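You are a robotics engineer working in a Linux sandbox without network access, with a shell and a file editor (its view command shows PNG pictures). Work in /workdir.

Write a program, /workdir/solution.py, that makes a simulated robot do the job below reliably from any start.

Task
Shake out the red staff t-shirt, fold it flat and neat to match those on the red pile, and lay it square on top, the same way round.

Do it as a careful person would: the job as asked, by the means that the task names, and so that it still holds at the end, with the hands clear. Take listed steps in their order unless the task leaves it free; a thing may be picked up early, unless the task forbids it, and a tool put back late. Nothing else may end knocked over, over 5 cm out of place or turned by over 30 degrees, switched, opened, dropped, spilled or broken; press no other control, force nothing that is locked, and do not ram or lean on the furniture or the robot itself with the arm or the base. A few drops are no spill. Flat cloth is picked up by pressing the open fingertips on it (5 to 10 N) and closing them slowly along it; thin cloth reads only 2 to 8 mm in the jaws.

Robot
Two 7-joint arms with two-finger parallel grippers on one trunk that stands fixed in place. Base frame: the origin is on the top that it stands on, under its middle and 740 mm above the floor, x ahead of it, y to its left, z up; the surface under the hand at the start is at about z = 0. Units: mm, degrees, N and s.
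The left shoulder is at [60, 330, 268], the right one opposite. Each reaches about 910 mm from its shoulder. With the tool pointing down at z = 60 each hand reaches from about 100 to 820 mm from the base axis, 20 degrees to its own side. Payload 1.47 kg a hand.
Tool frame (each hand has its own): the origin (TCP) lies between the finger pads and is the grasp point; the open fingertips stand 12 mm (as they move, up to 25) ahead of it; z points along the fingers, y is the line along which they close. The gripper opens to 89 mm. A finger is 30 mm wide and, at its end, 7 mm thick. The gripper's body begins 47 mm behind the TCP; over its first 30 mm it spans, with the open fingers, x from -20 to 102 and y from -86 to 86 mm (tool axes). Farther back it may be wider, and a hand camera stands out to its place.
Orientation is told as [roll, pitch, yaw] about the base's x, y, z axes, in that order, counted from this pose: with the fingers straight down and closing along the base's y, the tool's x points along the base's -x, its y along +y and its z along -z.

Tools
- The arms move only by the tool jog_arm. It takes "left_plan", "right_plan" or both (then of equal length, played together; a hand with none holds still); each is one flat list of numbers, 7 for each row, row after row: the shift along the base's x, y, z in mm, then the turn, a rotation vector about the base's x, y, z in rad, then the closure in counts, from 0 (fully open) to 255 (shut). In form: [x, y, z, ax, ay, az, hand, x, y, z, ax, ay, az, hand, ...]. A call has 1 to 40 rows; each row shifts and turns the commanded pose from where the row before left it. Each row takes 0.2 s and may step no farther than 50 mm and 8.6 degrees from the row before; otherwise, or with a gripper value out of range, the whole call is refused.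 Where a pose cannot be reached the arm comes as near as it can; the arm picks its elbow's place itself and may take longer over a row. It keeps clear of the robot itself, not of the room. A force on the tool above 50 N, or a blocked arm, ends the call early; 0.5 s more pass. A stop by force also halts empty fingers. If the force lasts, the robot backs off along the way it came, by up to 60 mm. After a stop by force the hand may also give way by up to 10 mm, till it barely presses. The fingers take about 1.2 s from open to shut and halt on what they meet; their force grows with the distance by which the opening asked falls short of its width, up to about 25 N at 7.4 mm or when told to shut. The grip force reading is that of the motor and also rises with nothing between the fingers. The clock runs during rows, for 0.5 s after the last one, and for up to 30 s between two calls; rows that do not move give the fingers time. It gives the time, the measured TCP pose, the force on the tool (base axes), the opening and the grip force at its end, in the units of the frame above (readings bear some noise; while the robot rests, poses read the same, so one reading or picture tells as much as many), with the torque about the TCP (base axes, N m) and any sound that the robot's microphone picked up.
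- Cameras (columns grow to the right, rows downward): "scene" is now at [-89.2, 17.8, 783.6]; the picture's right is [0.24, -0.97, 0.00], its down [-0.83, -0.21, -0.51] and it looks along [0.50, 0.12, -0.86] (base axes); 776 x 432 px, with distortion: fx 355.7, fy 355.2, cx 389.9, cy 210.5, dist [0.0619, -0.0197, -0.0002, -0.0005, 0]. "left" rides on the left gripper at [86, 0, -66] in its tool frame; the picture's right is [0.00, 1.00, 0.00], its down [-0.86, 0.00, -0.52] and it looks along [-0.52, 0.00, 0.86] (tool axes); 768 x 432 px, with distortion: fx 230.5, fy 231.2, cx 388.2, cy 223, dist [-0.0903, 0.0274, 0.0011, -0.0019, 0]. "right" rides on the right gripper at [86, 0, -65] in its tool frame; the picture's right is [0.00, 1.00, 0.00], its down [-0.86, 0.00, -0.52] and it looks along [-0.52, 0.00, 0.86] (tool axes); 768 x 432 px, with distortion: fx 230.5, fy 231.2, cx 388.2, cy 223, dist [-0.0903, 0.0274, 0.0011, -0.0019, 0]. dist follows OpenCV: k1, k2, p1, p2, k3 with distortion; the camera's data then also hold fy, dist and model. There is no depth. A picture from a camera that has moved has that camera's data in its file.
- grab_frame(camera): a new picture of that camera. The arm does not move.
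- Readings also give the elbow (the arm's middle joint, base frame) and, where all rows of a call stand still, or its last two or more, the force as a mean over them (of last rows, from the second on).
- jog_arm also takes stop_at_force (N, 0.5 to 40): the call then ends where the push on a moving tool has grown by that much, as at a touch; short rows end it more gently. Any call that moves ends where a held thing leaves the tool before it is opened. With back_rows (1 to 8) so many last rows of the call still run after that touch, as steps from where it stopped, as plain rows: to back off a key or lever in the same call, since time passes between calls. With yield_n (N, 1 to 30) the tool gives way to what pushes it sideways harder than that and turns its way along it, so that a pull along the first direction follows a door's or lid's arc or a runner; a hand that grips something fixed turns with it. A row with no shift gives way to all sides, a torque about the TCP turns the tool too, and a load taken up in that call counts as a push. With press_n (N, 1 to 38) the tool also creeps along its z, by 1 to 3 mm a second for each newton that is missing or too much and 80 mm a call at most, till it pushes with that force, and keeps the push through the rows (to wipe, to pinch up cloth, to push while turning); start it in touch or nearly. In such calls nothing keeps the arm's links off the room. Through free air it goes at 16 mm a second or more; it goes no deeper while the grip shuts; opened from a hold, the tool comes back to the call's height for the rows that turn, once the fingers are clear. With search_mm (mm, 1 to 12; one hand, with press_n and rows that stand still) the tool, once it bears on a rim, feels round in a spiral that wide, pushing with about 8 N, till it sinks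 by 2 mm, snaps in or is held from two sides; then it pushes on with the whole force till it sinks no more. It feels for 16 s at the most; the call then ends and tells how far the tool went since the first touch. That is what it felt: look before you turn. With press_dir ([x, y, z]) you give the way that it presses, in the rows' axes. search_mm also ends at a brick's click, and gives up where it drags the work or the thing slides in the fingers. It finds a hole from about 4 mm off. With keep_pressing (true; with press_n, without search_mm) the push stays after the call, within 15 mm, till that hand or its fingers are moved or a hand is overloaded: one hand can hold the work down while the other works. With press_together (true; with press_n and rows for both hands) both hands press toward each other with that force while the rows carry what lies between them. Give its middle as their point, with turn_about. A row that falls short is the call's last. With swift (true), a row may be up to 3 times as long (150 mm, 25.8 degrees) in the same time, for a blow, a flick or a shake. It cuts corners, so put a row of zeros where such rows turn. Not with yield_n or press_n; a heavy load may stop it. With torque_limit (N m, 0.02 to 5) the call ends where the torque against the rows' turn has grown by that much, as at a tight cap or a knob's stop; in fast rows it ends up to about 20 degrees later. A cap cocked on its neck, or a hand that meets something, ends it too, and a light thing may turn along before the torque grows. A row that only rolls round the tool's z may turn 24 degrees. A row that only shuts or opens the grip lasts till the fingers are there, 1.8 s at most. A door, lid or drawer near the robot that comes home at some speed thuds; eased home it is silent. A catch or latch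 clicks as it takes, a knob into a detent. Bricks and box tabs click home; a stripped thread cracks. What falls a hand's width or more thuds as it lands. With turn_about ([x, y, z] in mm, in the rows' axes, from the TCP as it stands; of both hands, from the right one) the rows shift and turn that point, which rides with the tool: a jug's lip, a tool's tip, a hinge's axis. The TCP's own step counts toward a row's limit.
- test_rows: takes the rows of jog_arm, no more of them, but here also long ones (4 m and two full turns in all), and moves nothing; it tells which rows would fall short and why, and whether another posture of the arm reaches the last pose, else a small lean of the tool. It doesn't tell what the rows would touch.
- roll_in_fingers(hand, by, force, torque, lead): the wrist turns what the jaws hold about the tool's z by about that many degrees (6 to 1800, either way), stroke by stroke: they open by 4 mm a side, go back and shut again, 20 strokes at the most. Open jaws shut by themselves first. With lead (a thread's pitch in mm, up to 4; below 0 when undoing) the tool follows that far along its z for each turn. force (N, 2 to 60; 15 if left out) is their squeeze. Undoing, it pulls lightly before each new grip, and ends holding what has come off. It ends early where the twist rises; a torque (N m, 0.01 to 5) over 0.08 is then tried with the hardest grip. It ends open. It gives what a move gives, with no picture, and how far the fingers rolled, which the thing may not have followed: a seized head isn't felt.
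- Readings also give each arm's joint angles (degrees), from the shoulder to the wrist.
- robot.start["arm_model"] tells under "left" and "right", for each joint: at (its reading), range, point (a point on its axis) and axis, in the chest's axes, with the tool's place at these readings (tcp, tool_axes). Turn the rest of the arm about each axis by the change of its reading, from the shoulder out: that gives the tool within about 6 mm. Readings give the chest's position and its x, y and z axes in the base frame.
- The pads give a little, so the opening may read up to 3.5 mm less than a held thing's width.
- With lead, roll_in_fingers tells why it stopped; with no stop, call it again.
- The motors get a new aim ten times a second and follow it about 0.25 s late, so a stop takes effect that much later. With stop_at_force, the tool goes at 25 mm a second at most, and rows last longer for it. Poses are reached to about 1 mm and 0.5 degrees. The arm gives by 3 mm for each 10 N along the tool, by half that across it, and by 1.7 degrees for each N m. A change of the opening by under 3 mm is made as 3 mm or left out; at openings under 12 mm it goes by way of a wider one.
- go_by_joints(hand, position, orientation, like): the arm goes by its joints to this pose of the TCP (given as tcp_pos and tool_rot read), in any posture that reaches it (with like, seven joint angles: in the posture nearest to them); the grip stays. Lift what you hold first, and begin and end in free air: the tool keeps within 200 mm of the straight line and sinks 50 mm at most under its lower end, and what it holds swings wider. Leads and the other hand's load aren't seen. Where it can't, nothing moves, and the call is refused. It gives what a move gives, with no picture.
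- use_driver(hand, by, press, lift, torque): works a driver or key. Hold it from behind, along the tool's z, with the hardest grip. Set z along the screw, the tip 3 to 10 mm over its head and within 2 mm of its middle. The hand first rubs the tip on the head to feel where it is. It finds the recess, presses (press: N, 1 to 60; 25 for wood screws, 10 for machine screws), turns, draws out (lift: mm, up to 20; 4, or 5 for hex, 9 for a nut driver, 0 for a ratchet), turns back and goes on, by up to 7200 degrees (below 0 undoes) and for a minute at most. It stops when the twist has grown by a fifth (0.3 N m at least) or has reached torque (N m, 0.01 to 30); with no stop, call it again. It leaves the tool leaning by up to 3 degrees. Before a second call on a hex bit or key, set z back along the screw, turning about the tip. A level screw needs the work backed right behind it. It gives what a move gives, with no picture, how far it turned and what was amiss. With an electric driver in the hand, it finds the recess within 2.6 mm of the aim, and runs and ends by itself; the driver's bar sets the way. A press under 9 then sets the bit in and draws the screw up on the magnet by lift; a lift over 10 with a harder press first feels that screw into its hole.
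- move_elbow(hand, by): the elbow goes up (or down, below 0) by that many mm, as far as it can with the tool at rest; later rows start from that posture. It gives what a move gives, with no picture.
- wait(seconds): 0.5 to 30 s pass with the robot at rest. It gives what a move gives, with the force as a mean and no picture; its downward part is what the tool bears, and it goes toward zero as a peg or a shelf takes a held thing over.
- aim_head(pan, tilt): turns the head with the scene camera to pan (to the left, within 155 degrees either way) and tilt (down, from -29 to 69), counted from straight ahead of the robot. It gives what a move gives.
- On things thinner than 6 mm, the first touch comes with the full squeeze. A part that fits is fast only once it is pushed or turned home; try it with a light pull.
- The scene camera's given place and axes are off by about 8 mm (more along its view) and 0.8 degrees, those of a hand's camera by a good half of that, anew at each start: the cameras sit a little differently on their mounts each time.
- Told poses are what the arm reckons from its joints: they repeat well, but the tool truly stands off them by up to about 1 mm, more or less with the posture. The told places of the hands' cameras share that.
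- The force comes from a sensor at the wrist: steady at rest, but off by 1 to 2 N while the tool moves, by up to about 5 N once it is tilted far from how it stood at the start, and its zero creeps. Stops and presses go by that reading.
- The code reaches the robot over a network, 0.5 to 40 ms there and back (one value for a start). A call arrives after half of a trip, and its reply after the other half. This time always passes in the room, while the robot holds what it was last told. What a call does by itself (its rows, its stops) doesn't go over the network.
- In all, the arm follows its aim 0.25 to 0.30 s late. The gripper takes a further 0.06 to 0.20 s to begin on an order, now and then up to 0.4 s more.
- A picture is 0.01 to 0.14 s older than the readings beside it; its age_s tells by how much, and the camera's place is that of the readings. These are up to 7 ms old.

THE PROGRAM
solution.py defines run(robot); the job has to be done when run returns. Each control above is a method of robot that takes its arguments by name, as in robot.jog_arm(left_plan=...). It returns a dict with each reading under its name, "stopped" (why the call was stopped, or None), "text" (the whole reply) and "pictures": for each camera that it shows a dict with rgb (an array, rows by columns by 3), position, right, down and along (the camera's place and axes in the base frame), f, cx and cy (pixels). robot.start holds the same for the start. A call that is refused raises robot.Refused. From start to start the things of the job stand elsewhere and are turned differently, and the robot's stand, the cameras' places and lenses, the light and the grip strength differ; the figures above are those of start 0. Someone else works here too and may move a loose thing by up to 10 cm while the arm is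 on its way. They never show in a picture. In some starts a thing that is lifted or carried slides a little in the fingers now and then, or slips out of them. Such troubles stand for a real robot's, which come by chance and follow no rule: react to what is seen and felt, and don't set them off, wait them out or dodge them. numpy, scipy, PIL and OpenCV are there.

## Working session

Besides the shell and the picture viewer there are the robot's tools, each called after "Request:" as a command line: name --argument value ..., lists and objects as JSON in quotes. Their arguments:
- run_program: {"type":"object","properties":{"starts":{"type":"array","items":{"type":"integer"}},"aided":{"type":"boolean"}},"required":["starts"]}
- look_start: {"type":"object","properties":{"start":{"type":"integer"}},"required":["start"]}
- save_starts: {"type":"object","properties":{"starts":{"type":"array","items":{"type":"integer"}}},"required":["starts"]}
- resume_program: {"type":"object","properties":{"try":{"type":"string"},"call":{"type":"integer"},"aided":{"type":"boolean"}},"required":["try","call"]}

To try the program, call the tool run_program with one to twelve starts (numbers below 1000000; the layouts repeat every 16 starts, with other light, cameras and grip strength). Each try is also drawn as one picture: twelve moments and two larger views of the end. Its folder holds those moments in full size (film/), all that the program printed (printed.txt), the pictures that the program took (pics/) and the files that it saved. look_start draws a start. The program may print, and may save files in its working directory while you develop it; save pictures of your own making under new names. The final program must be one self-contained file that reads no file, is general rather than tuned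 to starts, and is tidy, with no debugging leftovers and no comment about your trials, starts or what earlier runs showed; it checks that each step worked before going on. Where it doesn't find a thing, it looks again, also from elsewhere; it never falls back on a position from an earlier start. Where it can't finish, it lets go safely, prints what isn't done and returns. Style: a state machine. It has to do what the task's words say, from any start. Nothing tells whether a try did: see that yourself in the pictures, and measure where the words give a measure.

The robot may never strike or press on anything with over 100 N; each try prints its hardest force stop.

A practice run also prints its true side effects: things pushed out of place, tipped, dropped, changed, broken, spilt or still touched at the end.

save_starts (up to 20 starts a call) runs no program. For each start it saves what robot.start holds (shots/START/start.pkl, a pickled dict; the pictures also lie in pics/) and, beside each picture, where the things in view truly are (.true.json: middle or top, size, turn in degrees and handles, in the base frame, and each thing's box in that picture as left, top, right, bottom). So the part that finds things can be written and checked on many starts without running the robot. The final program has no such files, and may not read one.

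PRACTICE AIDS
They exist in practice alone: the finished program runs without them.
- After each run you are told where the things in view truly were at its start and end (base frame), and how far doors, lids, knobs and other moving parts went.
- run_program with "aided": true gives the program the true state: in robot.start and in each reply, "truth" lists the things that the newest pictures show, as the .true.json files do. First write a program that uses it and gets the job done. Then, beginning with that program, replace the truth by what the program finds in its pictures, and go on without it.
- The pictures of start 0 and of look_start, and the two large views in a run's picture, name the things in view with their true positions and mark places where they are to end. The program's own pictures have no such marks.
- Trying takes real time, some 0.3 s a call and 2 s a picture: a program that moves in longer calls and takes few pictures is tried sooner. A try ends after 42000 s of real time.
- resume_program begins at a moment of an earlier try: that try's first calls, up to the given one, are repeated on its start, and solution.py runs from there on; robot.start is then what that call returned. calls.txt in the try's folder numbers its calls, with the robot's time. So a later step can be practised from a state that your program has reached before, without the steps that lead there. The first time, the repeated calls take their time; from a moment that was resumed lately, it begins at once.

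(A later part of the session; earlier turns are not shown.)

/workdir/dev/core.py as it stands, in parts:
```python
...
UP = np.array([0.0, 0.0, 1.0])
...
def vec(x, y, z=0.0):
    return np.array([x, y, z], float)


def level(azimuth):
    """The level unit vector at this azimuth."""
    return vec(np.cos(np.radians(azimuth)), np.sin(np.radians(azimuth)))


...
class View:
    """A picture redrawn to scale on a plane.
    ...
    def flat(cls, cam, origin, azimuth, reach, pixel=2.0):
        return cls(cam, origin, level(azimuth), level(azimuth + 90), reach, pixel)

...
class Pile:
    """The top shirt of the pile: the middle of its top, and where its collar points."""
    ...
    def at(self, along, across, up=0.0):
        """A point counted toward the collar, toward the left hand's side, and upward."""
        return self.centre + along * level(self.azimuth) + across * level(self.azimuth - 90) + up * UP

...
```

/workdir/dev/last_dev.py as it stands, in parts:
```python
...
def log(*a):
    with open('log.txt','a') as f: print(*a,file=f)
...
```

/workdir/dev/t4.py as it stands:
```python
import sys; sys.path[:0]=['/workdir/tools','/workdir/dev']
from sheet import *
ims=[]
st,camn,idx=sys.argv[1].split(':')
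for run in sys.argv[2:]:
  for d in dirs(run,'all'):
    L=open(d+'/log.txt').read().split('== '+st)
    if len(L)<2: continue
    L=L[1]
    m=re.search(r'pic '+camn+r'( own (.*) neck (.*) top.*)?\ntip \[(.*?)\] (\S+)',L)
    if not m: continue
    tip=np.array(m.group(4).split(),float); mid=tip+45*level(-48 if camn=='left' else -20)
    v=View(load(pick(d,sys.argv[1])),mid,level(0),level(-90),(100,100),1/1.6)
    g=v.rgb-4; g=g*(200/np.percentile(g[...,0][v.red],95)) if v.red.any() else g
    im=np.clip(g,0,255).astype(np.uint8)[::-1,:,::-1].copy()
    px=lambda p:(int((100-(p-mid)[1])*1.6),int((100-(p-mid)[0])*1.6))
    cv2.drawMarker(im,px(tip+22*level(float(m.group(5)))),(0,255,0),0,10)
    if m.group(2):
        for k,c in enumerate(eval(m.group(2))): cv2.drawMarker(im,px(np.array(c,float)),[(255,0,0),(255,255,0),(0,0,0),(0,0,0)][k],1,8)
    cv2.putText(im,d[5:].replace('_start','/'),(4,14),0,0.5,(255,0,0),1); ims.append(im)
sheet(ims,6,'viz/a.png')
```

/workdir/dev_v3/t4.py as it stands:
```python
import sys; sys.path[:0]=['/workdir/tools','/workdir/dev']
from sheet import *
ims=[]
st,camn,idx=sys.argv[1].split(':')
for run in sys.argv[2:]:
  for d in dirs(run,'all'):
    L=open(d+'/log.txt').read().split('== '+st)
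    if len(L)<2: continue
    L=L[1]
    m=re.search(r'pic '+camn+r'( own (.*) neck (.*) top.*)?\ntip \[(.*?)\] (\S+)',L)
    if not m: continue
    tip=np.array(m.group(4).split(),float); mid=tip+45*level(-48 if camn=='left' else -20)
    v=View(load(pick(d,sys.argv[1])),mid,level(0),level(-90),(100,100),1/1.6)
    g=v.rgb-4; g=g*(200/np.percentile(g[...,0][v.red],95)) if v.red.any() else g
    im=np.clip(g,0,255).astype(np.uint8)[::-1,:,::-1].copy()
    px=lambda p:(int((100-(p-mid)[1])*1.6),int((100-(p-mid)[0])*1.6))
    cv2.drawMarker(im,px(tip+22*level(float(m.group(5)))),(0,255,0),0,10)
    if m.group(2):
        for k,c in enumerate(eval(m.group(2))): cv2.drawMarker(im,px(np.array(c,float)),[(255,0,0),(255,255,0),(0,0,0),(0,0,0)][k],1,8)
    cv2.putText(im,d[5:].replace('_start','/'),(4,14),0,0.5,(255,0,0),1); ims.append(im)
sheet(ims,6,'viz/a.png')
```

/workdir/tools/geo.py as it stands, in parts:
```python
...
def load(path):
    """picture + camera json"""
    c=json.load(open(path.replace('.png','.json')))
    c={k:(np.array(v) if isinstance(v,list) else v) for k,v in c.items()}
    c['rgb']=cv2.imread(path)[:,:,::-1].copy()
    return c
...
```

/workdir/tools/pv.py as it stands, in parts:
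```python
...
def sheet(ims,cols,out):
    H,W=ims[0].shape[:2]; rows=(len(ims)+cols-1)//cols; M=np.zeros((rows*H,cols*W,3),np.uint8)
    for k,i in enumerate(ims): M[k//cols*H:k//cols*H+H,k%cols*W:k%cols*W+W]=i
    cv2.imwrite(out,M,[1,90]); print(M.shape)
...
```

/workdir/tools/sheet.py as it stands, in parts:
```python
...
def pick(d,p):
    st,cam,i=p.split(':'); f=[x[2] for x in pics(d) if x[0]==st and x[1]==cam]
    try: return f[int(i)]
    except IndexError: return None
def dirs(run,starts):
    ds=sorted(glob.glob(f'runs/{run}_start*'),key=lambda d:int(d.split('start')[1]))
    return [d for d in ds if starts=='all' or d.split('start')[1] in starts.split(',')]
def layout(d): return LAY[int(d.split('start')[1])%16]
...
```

View /workdir/viz/b.png

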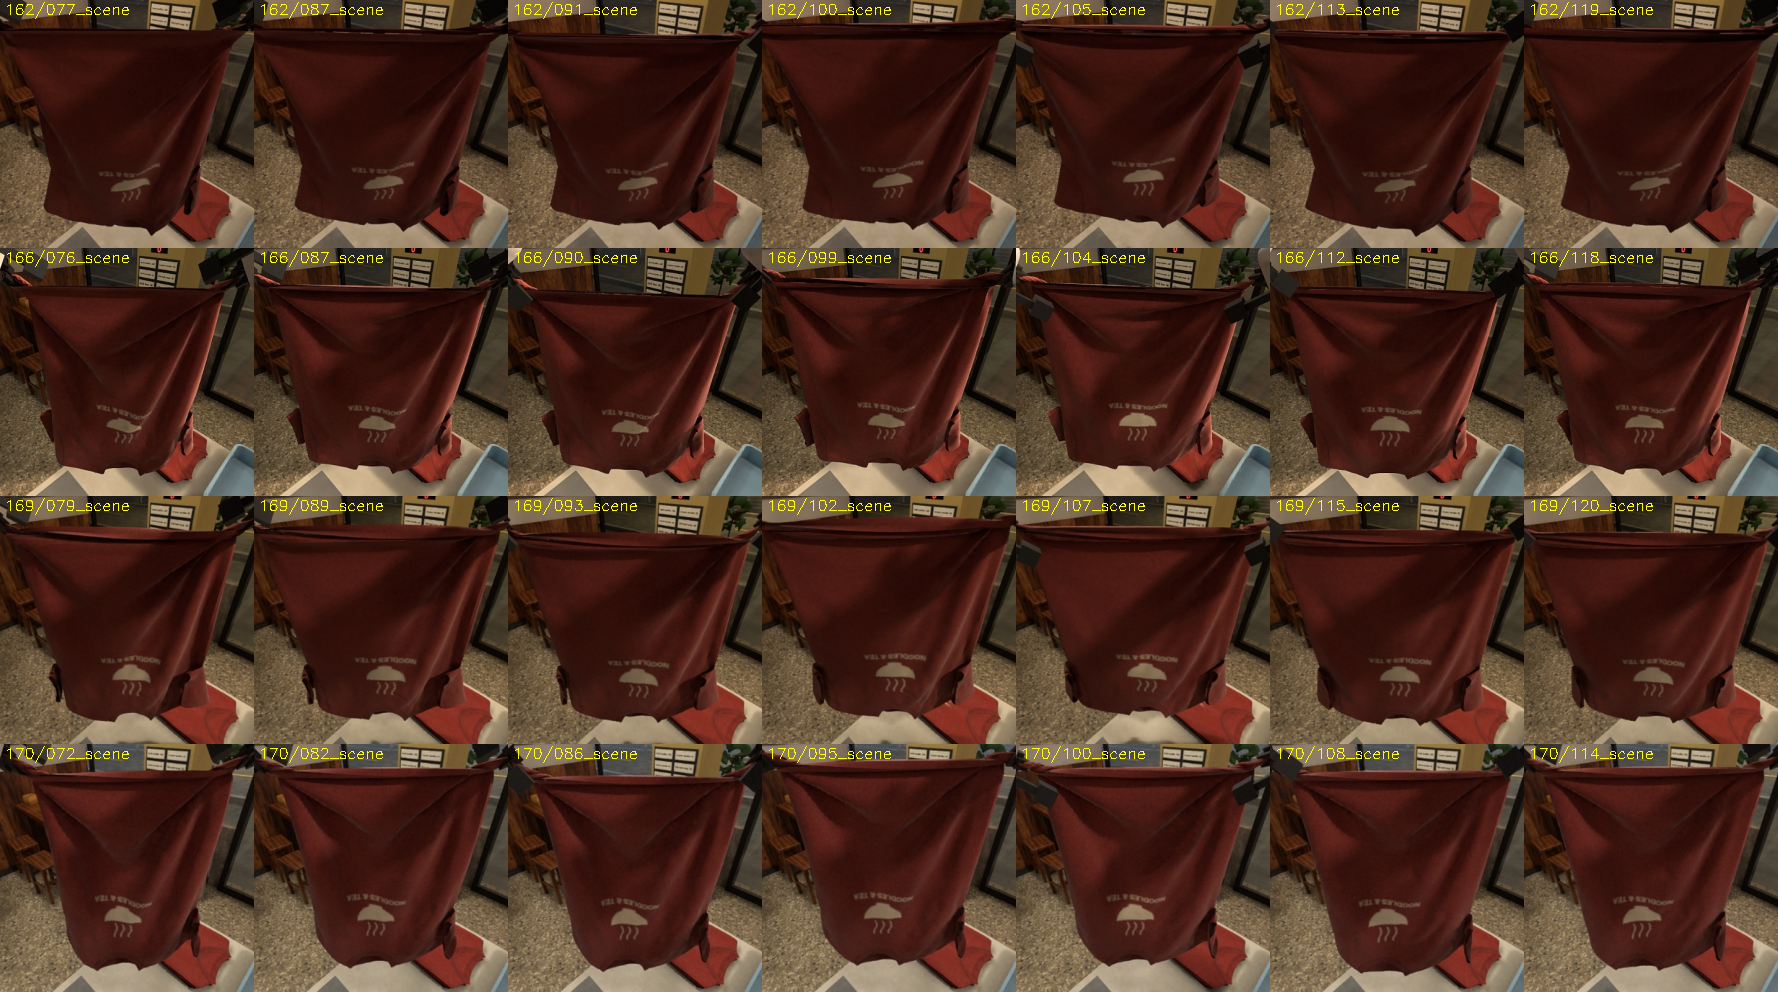

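View /workdir/viz/c.png

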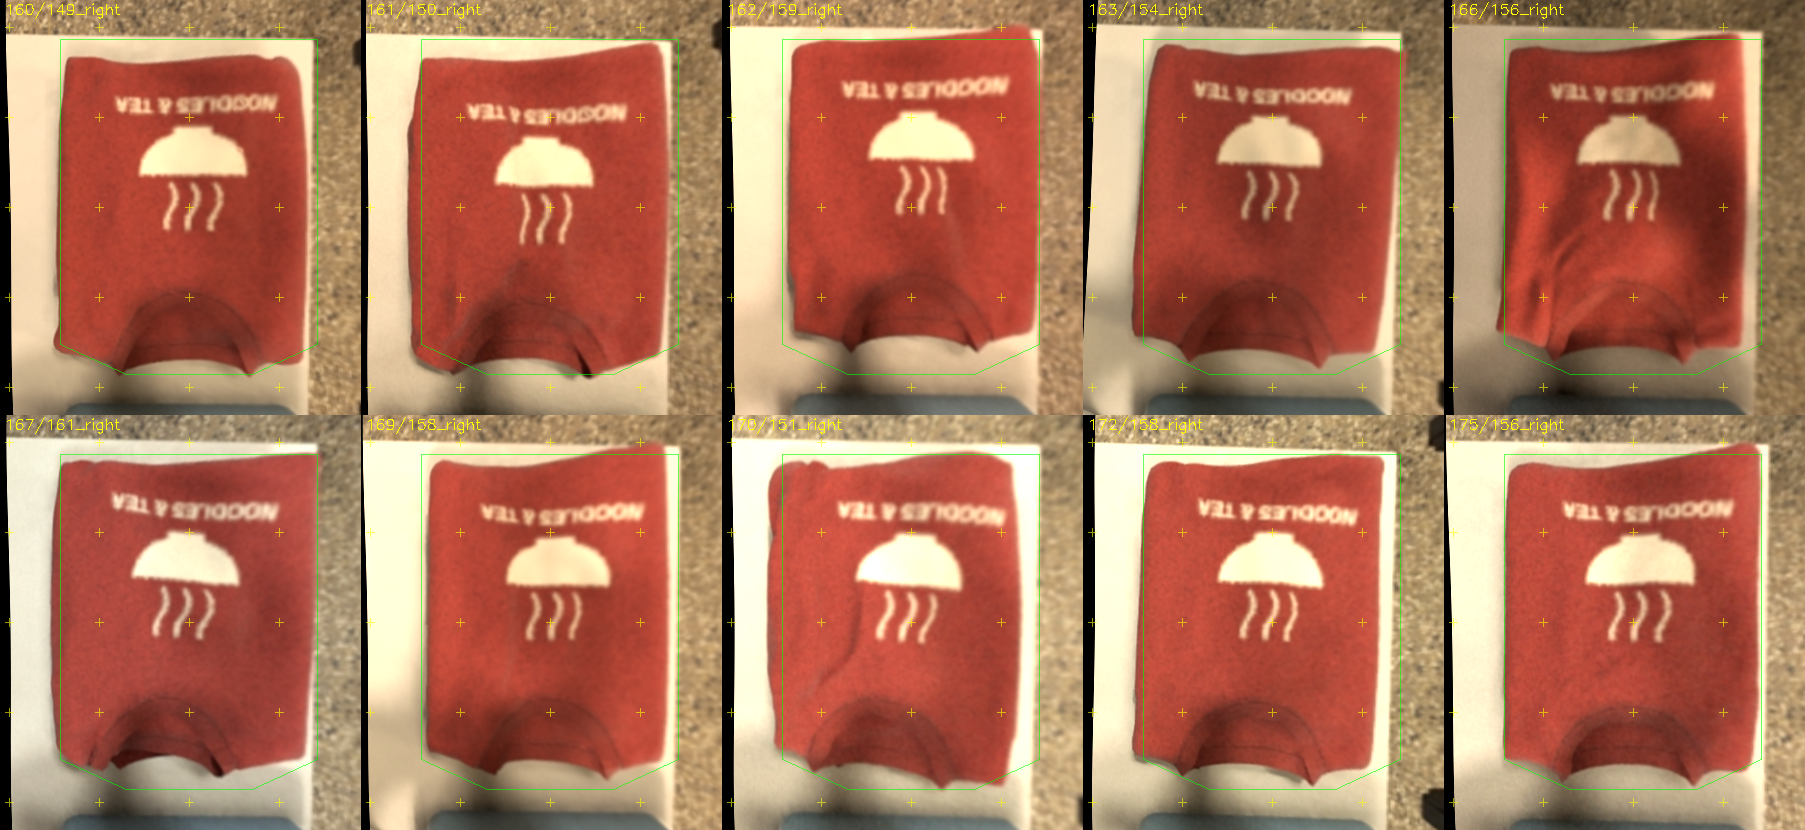

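```bash
cd /workdir && python - <<'EOF'
import sys; sys.path[:0]=['/workdir/tools','/workdir/dev']
from sheet import *
ims=[]
for d in dirs('028','160,162,163,166,169,172'):
    P=Pile(vec(*PC[layout(d)],39),226.,372,286,None)
    for p in ('pat:left:0','pat:left:1'):
        v=View(load(pick(d,p)),P.at(0,135,20),-UP,level(226),(70,230),0.5)
        im=np.clip((v.rgb-4)*1.5,0,255).astype(np.uint8)[:,:,::-1].copy(); cv2.putText(im,d[-3:],(4,14),0,0.5,(0,255,255),1); ims.append(im)
sheet(ims,2,'viz/a.png')
EOF
python tools/sheet.py viz/c.png 5 60 0.9 230,200,10 028 all pat:right:5; python dev/t4.py second_corner:right:0 028; cp viz/a.png viz/d.png; python dev/t4.py first_corner:left:1 028; cp viz/a.png viz/e.png; python - <<'EOF'
import sys; sys.path[:0]=['/workdir/tools','/workdir/dev']
from sheet import *
ims=[]
for d in dirs('028','160,162,163,166,169,172'):
    P=Pile(vec(*PC[layout(d)],39),226.,372,286,None)
    for p in ('pat:left:0','pat:left:1'):
        v=View(load(pick(d,p)),P.at(0,135,10),-UP,level(226),(60,220),0.6)
        im=np.clip((v.rgb-4)*1.5,0,255).astype(np.uint8)[:,:,::-1].copy(); cv2.putText(im,d[-3:],(4,14),0,0.5,(0,255,255),1); ims.append(im)
sheet(ims,2,'viz/a.png')
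a,b=cv2.imread('viz/e.png'),cv2.imread('viz/d.png'); cv2.imwrite('viz/d.png',cv2.resize(np.vstack([a,b]),None,fx=.85,fy=.85,interpolation=cv2.INTER_AREA))
EOF
```

```text
(1686, 1842, 3)
(830, 1805, 3)
(642, 1926, 3)
(642, 1926, 3)
(1206, 1468, 3)
```

View /workdir/viz/a.png

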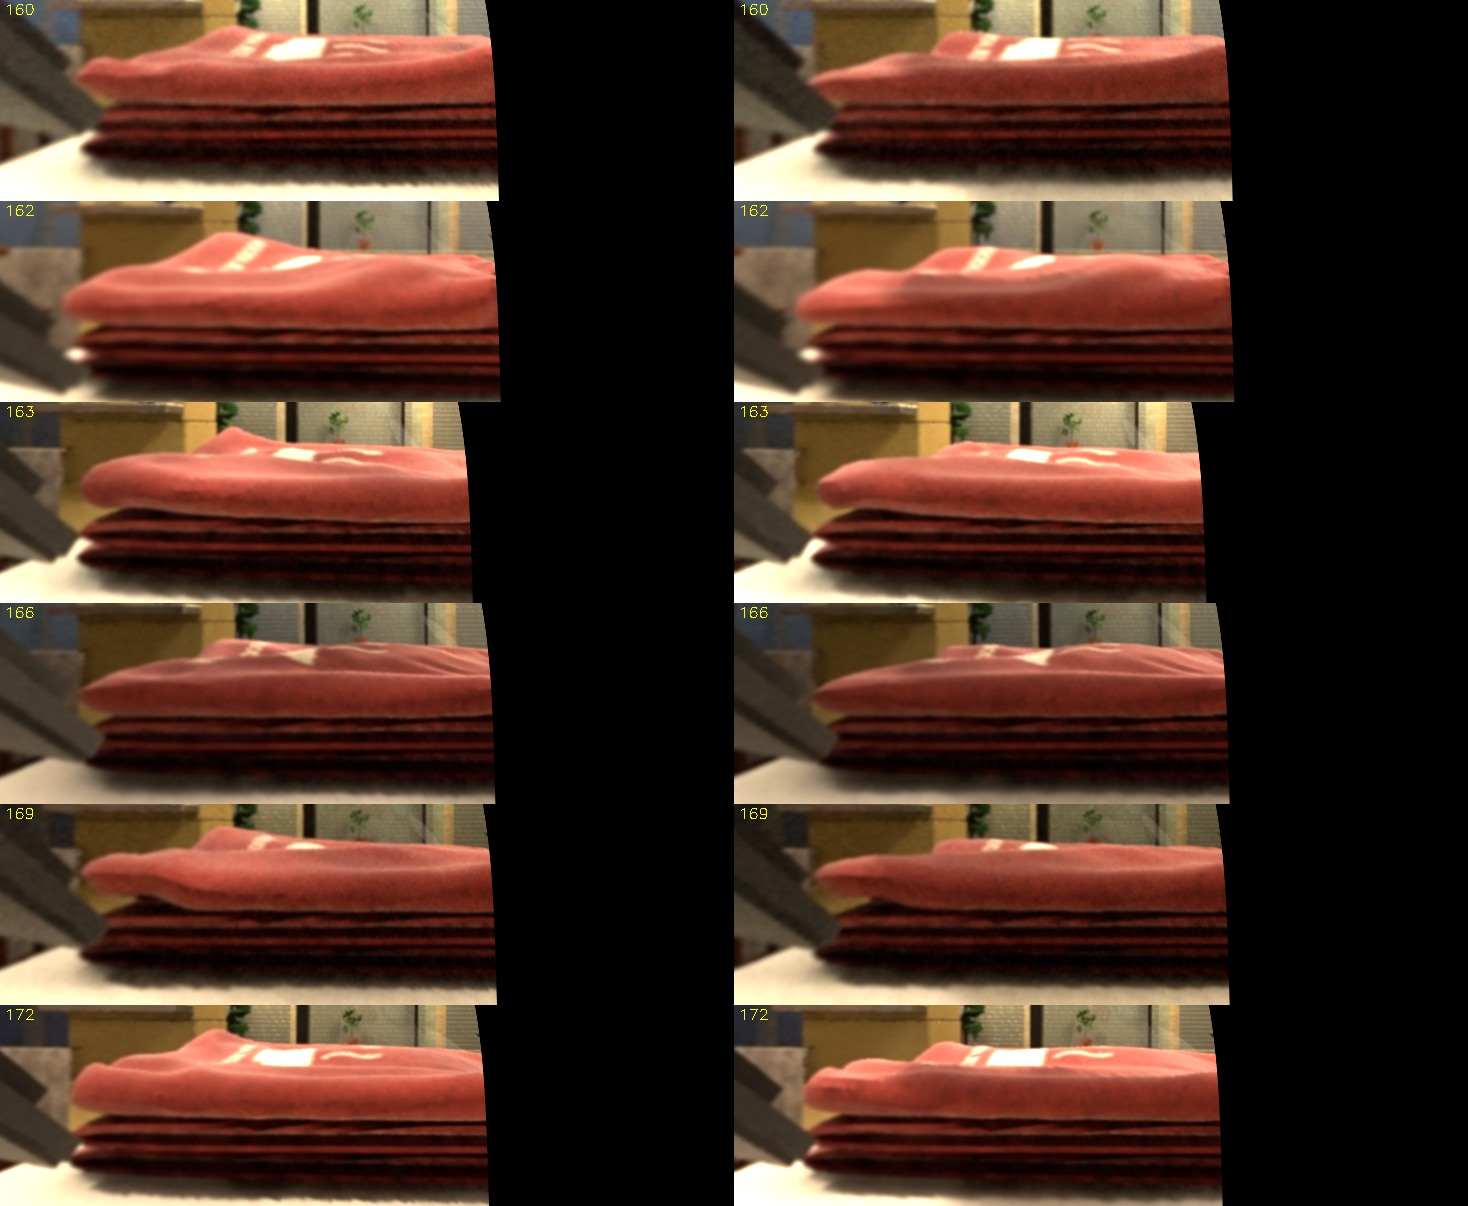

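View /workdir/viz/d.png

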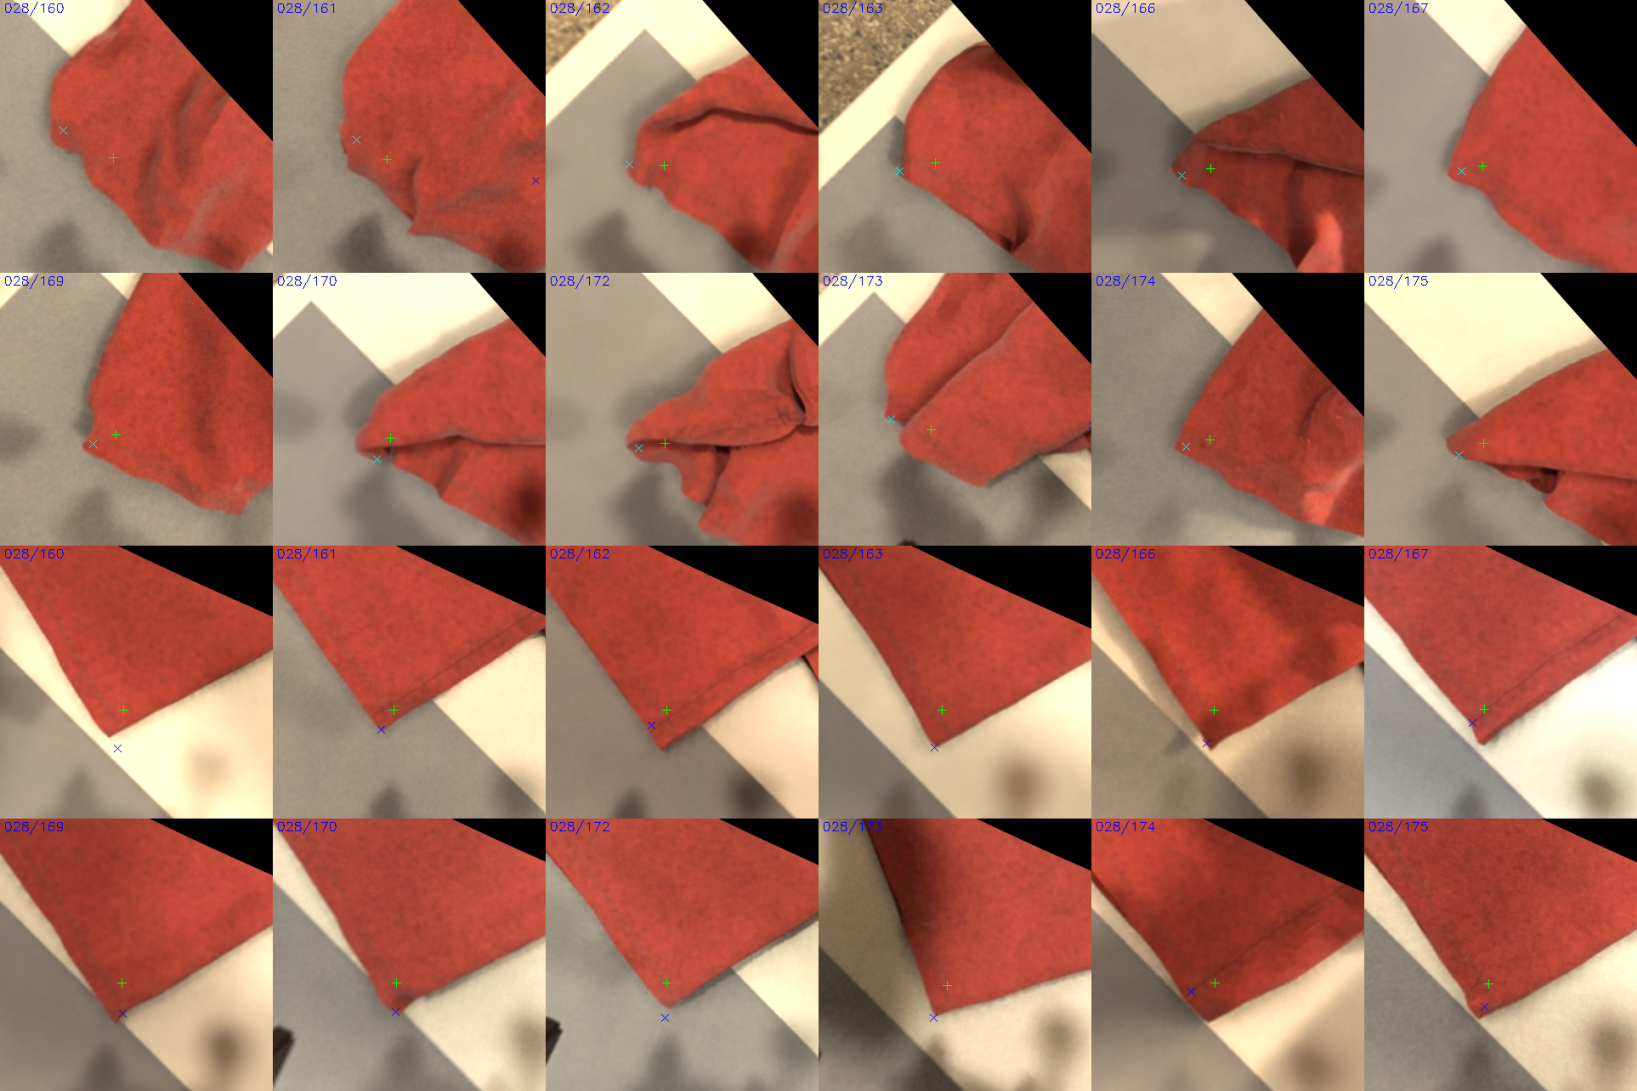

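View /workdir/viz/c.png

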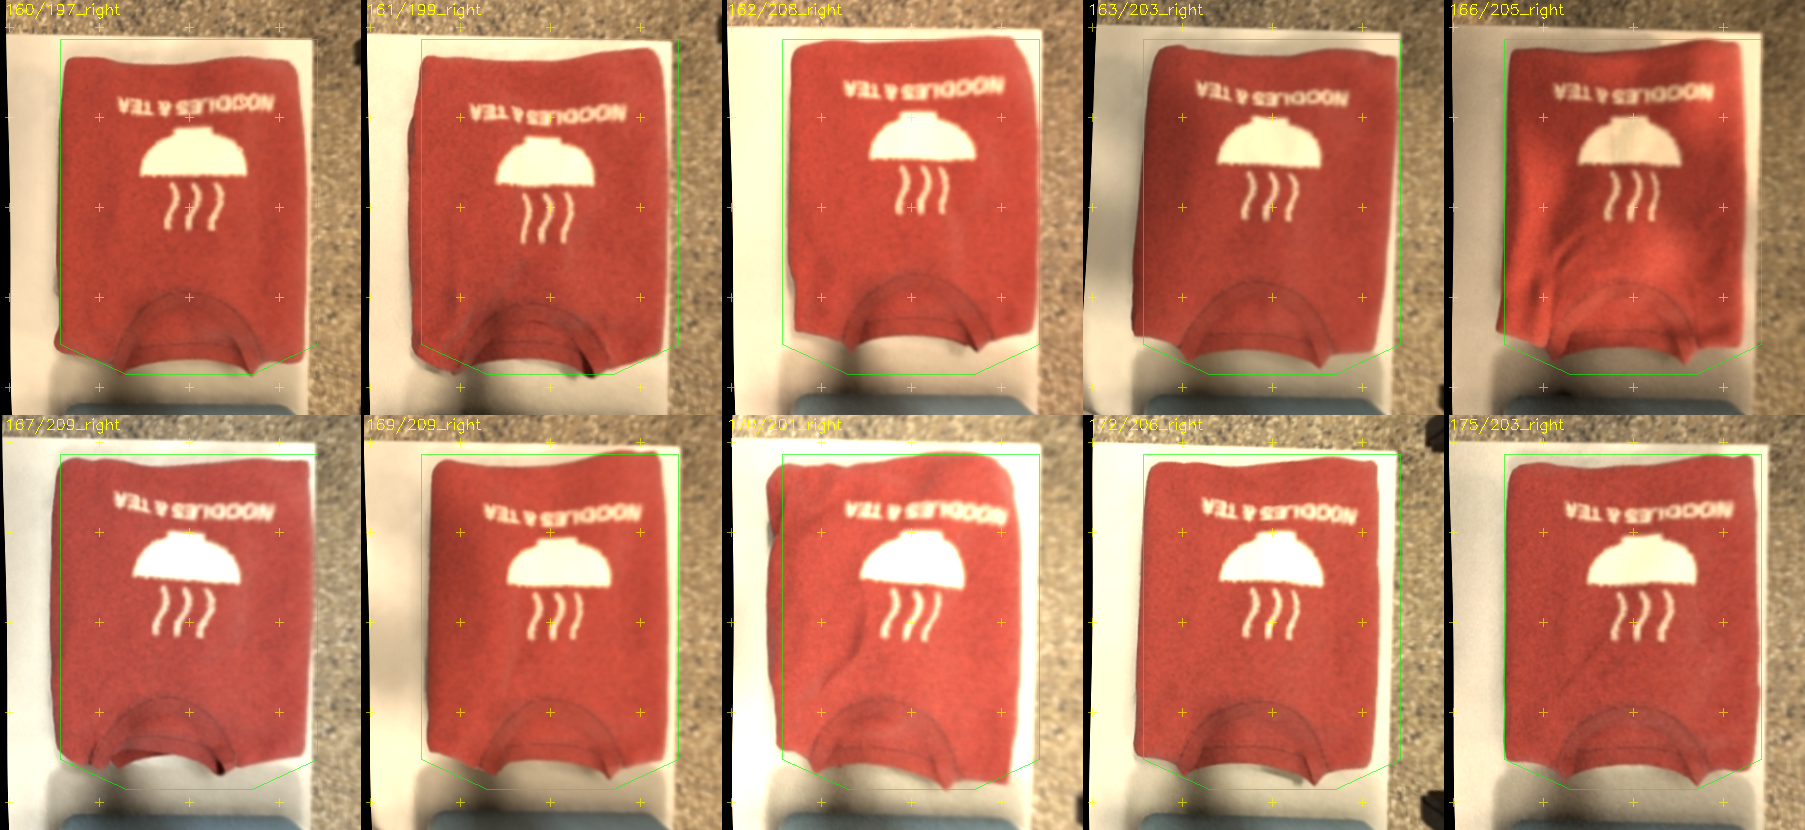

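```bash
cd /workdir
python - <<'EOF'
import sys; sys.path[:0]=['/workdir/tools','/workdir/dev']
from sheet import *
import collections
Q=collections.defaultdict(list)
for d in dirs('028','all'):
    st=None; L=open(d+'/log.txt').read().split('\n')
    for i,l in enumerate(L):
        if l.startswith('=='): st=l[3:]
        if l.startswith('    q'): a,b=re.findall(r'\[.*?\]',l); Q[st].append(eval(a)+eval(b))
        if 'not arrived' in l: print(d[-3:],st,L[i-2][:150],L[i-1])
for st,q in Q.items(): q=np.array(q); print(st,'\n  ',q.min(0),'\n  ',q.max(0))
import pickle; s=pickle.load(open('shots/0/start.pkl','rb')); m=s['arm_model']['right']; print(type(m), [j['range'] for j in (m['joints'] if isinstance(m,dict) and 'joints' in m else [])] or m.keys())
EOF
sed -n '/== first_corner/,/== shake_out/p' runs/028_start173/log.txt | grep -E "^(jog|curtain|hang)" | sed -E 's/\[[-0-9, ]*\] F\[[^]]*\]//g' | awk 'NR<8||NR>12' | cut -c1-100
```

```text
161 spread jog t=150.8 L[549, 234, 84][1, 0, 91] F[0.7, -0.9, -3.0] w2.8 R[823, -50, 106][22, -48, -9] F[-0.3, 2.4, -0.6] w3.1 stopped in row 38 (right hand): th     q [10, 17, 1, 120, 0, 43, -78] [158, -100, -86, 73, -132, 48, -119]
172 spread jog t=150.5 L[546, 244, 83][0, 0, 115] F[1.8, -1.6, 0.0] w3.2 R[836, -69, 101][43, -36, -39] F[-2.0, 1.8, -0.6] w4.1 stopped in row 37 (right hand): t     q [10, 16, 0, 122, 0, 41, -55] [157, -96, -92, 70, -131, 41, -91]
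survey 
   [  29  -59  -25  129  -22  100 -162   32  -62  -79   82  -36   32 -166] 
   [  56  -51  -15  130  -12  107 -144   74   45  -16  142   44  112   64]
grab 
   [  35  -57  -23  129  -20  101 -158   60  -14  -41   94    0   40 -159] 
   [  50  -53  -17  130  -14  105 -148   87   23    2  136   17   82 -115]
first_corner 
   [  23 -102  -84  140  -41   20 -176   58  -48  -59   76  -46   57 -146] 
   [ 36   0  30 172  22  92  -3 118 -20   5 119  -9 122 -24]
second_corner 
   [  19  -17  -22   69   -5   41  -87   68  -87 -115   64  -77   25 -152] 
   [ 32  18   3 127   3 102 -65 176  17  -2 145  23 116 129]
shake_out 
   [  16  -50    2   72  -43   61 -113   68  -49  -29   68  -99   85  -99] 
   [ 40 -28  17 128  -3  92 -51 128 -26   0 129 -28 129   3]
spread 
   [  -1  -52   -5   69  -31   30  -91  107 -100 -117   63 -132   32 -138] 
   [ 25  17  16 147   5 127 -48 166 -20 -42  78 -28  76 -77]
fold_in_half 
   [ -18  -48   13   72  -31   24  -25   92  -94 -115   37 -102   57 -118] 
   [ 28  22  78 151  26 104  34 176 -30 -53 125 -30 126 -66]
fold_sides 
   [ -11  -50   -5   71  -63   -2 -129   66  -85 -100   65  -98   22  -74] 
   [ 27  31  50 149  29 108 -10 159  -4 -10 174  -2 135  55]
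inspect 
   [  -8  -69  -20  129  -17   45 -167   49  -94  -90   77  -82   76 -162] 
   [  43  -42   25  161   40  103 -122  150  -26  -13  143  -27  153   44]
pat 
   [  33  -90 -152  157 -147  -71 -115   36  -54  -63   67  -29   39 -162] 
   [138  58  26 177  18  49  18  72  61 -35 133  47 104 -71]
give_up 
   [  20  -58  -24   24  -38   42 -155   49  -88 -101   74  -75   52 -162] 
   [ 53   0  32 138   0 112 -38 158 -28  -7 129 -29 142 -19]
<class 'dict'> dict_keys(['at', 'range', 'point', 'axis', 'slides', 'tcp', 'tool_axes'])
jog t=42.8 L[260, 401, 149] w60.8 R[290, 39, 798] w6.5 
hang [328.  55. 251.] 551
jog t=47.1 L[280, 352, 249] w60.8 R[474, -192, 339] w6.5 
jog t=49.0 L[236, 123, 125] w60.8 R[473, -191, 339] w6.5 
jog t=50.2 L[244, 104, 28] w61.7 R[473, -191, 339] w6.5 
jog t=51.6 L[244, 104, 28] w61.7 R[473, -191, 339] w6.5 
jog t=54.7 L[245, 103, 33] w7.1 R[473, -191, 339] w6.5 
curtain 501 (array([425., 128., 355.]), 'depth', 261)
jog t=68.4 L[519, 128, 75] w6.8 R[520, -372, 125] w6.5 
jog t=75.0 L[519, 128, 75] w6.8 R[433, -260, 264] w67.9 
jog t=78.4 L[519, 128, 75] w6.8 R[270, 31, 122] w61.1 
jog t=79.7 L[519, 128, 75] w6.8 R[284, 26, 24] w61.1 
jog t=81.0 L[519, 128, 75] w6.8 R[286, 28, 23] w61.7 
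jog t=86.8 L[519, 128, 75] w6.8 R[286, 28, 27] w5.3 
```

```bash
cd /workdir && grep -h "stopped" runs/028_start161/log.txt runs/028_start172/log.txt | sed 's/.*stopped/stopped/' ; python - <<'EOF'
import sys; sys.path[:0]=['/workdir/tools','/workdir/dev']
from sheet import *
import pickle; s=pickle.load(open('shots/0/start.pkl','rb')); print(s['arm_model']['right']['range'])
for n in ('161','163'):
    L=open(f'runs/028_start{n}/log.txt').read().split('\n'); last=None; print('-----',n)
    for i,l in enumerate(L):
        if l.startswith('=='): print(l); st=l[3:]
        if l.startswith('== inspect'): break
        if l.startswith('    q') and st not in('survey','grab'):
            a,b=re.findall(r'\[.*?\]',l); q=np.array(eval(b))
            if (last is None or np.abs(q-last).max()>14) and not(st=='shake_out' and last[0]>0 and '[54, -16' not in L[i-1]): print('  ',re.search(r'R\[.*?\]\[.*?\]',L[i-1]).group(0),b); last=q
EOF
cat tools/kin.py
```

```text
stopped in row 38 (right hand): the arm was blocked (forearm on something outside); the commanded pose is now the measured one
stopped in row 37 (right hand): the arm was blocked (forearm on something outside); the commanded pose is now the measured one
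[[-175.0, 175.0], [-116.0, 118.0], [-175.0, 175.0], [-3.0, 181.0], [-175.0, 175.0], [-95.0, 178.0], [-175.0, 175.0]]
----- 161
== survey
== grab
== first_corner
   R[289, 40, 798][66, 32, -58] [103, -23, -18, 76, -46, 66, -24]
   R[472, -190, 333][8, 6, -79] [101, -47, -59, 116, -40, 82, -49]
   R[398, -219, 478][0, 0, 0] [118, -48, -47, 88, -39, 122, -121]
== second_corner
   R[438, -220, 668][10, -33, -3] [118, -36, -35, 66, -58, 114, -134]
   R[517, -308, 185][0, 0, 0] [114, -87, -67, 117, -76, 109, -127]
   R[536, -225, 264][0, 0, -100] [127, -71, -67, 103, -66, 107, -23]
   R[217, 17, 122][0, 0, 155] [149, -45, -79, 140, -51, 62, 129]
   R[247, 24, 24][0, 0, 168] [163, -49, -103, 138, -66, 53, 119]
== shake_out
   R[330, -179, 758][54, -16, -78] [128, -29, -15, 68, -87, 126, -60]
== spread
   R[517, 63, 686][55, -44, -23] [161, -52, -50, 76, -93, 76, -107]
   R[823, -50, 106][22, -48, -9] [158, -100, -86, 73, -132, 48, -119]
== fold_in_half
   R[518, -167, 302][0, 0, -44] [141, -77, -58, 97, -71, 119, -70]
   R[658, -229, 64][0, 0, -44] [140, -94, -80, 87, -95, 100, -89]
   R[586, -323, 458][6, -5, -44] [137, -59, -55, 64, -76, 126, -101]
   R[753, -172, 74][8, -5, -44] [157, -93, -79, 66, -102, 90, -95]
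   R[774, -150, 174][8, -5, -44] [171, -82, -77, 43, -98, 96, -102]
== fold_sides
   R[473, -111, 297][0, 0, -44] [147, -79, -57, 101, -70, 120, -59]
   R[330, -107, 31][0, 0, -134] [127, -85, -89, 146, -86, 86, 48]
   R[376, 69, 557][-3, 26, -135] [159, -35, -62, 72, -49, 98, 32]
   R[385, -221, 580][4, 7, -134] [131, -41, -40, 65, -50, 135, 13]
   R[407, -208, 74][30, 0, -134] [123, -78, -82, 150, -98, 105, 46]
== inspect
----- 163
== survey
== grab
== first_corner
   R[290, 40, 798][66, 32, -59] [60, -21, 4, 77, -21, 58, -35]
   R[474, -190, 334][8, 6, -80] [63, -21, -39, 118, -10, 70, -73]
   R[400, -219, 478][0, 0, 0] [80, -25, -42, 91, -17, 108, -144]
== second_corner
   R[440, -220, 668][10, -33, -3] [79, -24, -32, 69, -29, 98, -147]
   R[519, -319, 224][0, 0, 0] [98, -42, -80, 117, -42, 77, -146]
   R[431, -260, 263][0, 0, -100] [69, -31, -48, 129, -24, 74, -48]
   R[240, 35, 123][0, 0, 155] [69, -3, -5, 139, 0, 44, 89]
   R[268, 10, 24][0, 0, 163] [70, 11, -10, 144, 5, 26, 72]
== shake_out
   R[330, -179, 757][54, -16, -78] [75, -26, -2, 71, -55, 104, -66]
== spread
   R[424, 22, 689][42, -35, -13] [108, -20, -43, 76, -28, 67, -122]
   R[743, -85, 77][6, -15, 0] [164, -69, -117, 70, -67, 59, -132]
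== fold_in_half
   R[410, -203, 296][1, 0, -45] [92, -43, -53, 125, -33, 85, -85]
   R[561, -247, 64][0, 0, -44] [128, -47, -111, 116, -54, 58, -90]
   R[482, -360, 458][0, 0, -45] [94, -31, -66, 82, -30, 109, -114]
   R[654, -214, 75][0, 0, -45] [146, -59, -115, 89, -56, 70, -94]
== fold_sides
   R[368, -148, 297][0, 0, -45] [100, -44, -51, 126, -32, 86, -74]
   R[221, -149, 32][0, 0, -135] [73, -20, -33, 174, -25, 25, 19]
   R[276, 37, 558][-3, 13, -135] [72, -7, -10, 72, -2, 101, 15]
   R[280, -243, 580][0, 0, -135] [70, -27, -23, 75, -13, 130, -4]
   R[297, -232, 73][30, 0, -135] [69, -26, -30, 170, -60, 51, 44]
   R[263, -198, 133][30, 0, -135] [77, -38, -20, 166, -44, 68, 41]
== inspect
import numpy as np, pickle
from scipy.spatial.transform import Rotation as Rot
from scipy.optimize import least_squares
R0=np.diag([-1.,1,-1])
def rpy2R(r): return Rot.from_euler('xyz',r,degrees=True).as_matrix()@R0
def R2rpy(R): return Rot.from_matrix(R@R0.T).as_euler('xyz',degrees=True)
def frame(z,x=None,y=None):
    z=np.array(z,float); z/=np.linalg.norm(z)
    if x is not None:
        x=np.array(x,float); x=x-z*(x@z); x/=np.linalg.norm(x); y=np.cross(z,x)
    else:
        y=np.array(y,float); y=y-z*(y@z); y/=np.linalg.norm(y); x=np.cross(y,z)
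    return np.stack([x,y,z],1)
def rod(a,t):
    K=np.array([[0,-a[2],a[1]],[a[2],0,-a[0]],[-a[1],a[0],0]])
    return np.eye(3)+np.sin(t)*K+(1-np.cos(t))*K@K
class Arm:
    def __init__(s,start,h):
        m=start['arm_model'][h]; c=np.array(start['chest position'])
        s.q0=np.radians(m['at']); s.lim=np.radians(m['range']); s.P=np.array(m['point'])+c
        s.A=np.array(m['axis']); s.A/=np.linalg.norm(s.A,axis=1,keepdims=True)
        s.tcp=np.array(m['tcp'])+c; s.R=np.array(m['tool_axes']).T
    def fk(s,q):
        R=np.eye(3); t=np.zeros(3); P=[];A=[]
        for i in range(7):
            P.append(R@s.P[i]+t); A.append(R@s.A[i])
            Q=rod(s.A[i],q[i]-s.q0[i]); t=t+R@(s.P[i]-Q@s.P[i]); R=R@Q
        return R@s.tcp+t,R@s.R,np.array(P),np.array(A)
    def step(s,q,p,R,it=30):
        q=q.copy()
        for _ in range(it):
            t,Q,P,A=s.fk(q)
            e=np.r_[(p-t)/300,Rot.from_matrix(R@Q.T).as_rotvec()]
            if np.linalg.norm(e)<1e-3: break
            J=np.vstack([np.cross(A,t-P).T/300,A.T])
            n=np.linalg.norm(e)
            if n>0.3: e*=0.3/n
            free=np.ones(7)
            for _ in range(3):
                Jf=J*free
                d=Jf.T@np.linalg.solve(Jf@Jf.T+2e-3*np.eye(6),e)
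                bad=((q+d<s.lim[:,0])|(q+d>s.lim[:,1]))&(free>0)
                if not bad.any(): break
                free[bad]=0
            q=np.clip(q+d,s.lim[:,0],s.lim[:,1])
        t,Q,P,A=s.fk(q)
        return q,np.linalg.norm(p-t),np.degrees(Rot.from_matrix(R@Q.T).magnitude())
    def track(s,q,p,R):
        t,Q,_,_=s.fk(q); p=np.array(p,float); rv=Rot.from_matrix(R@Q.T).as_rotvec()
        n=int(max(np.linalg.norm(p-t)/40,np.linalg.norm(rv)/0.14))+1; worst=(0,0)
        for i in range(1,n+1):
            q,a,b=s.step(q,t+(p-t)*i/n,Rot.from_rotvec(rv*i/n).as_matrix()@Q)
            worst=(max(worst[0],a),max(worst[1],b))
        return q,worst
def arms(i=0):
    d=pickle.load(open(f'/workdir/shots/{i}/start.pkl','rb'))
    return {h:Arm(d,h) for h in('left','right')}
```

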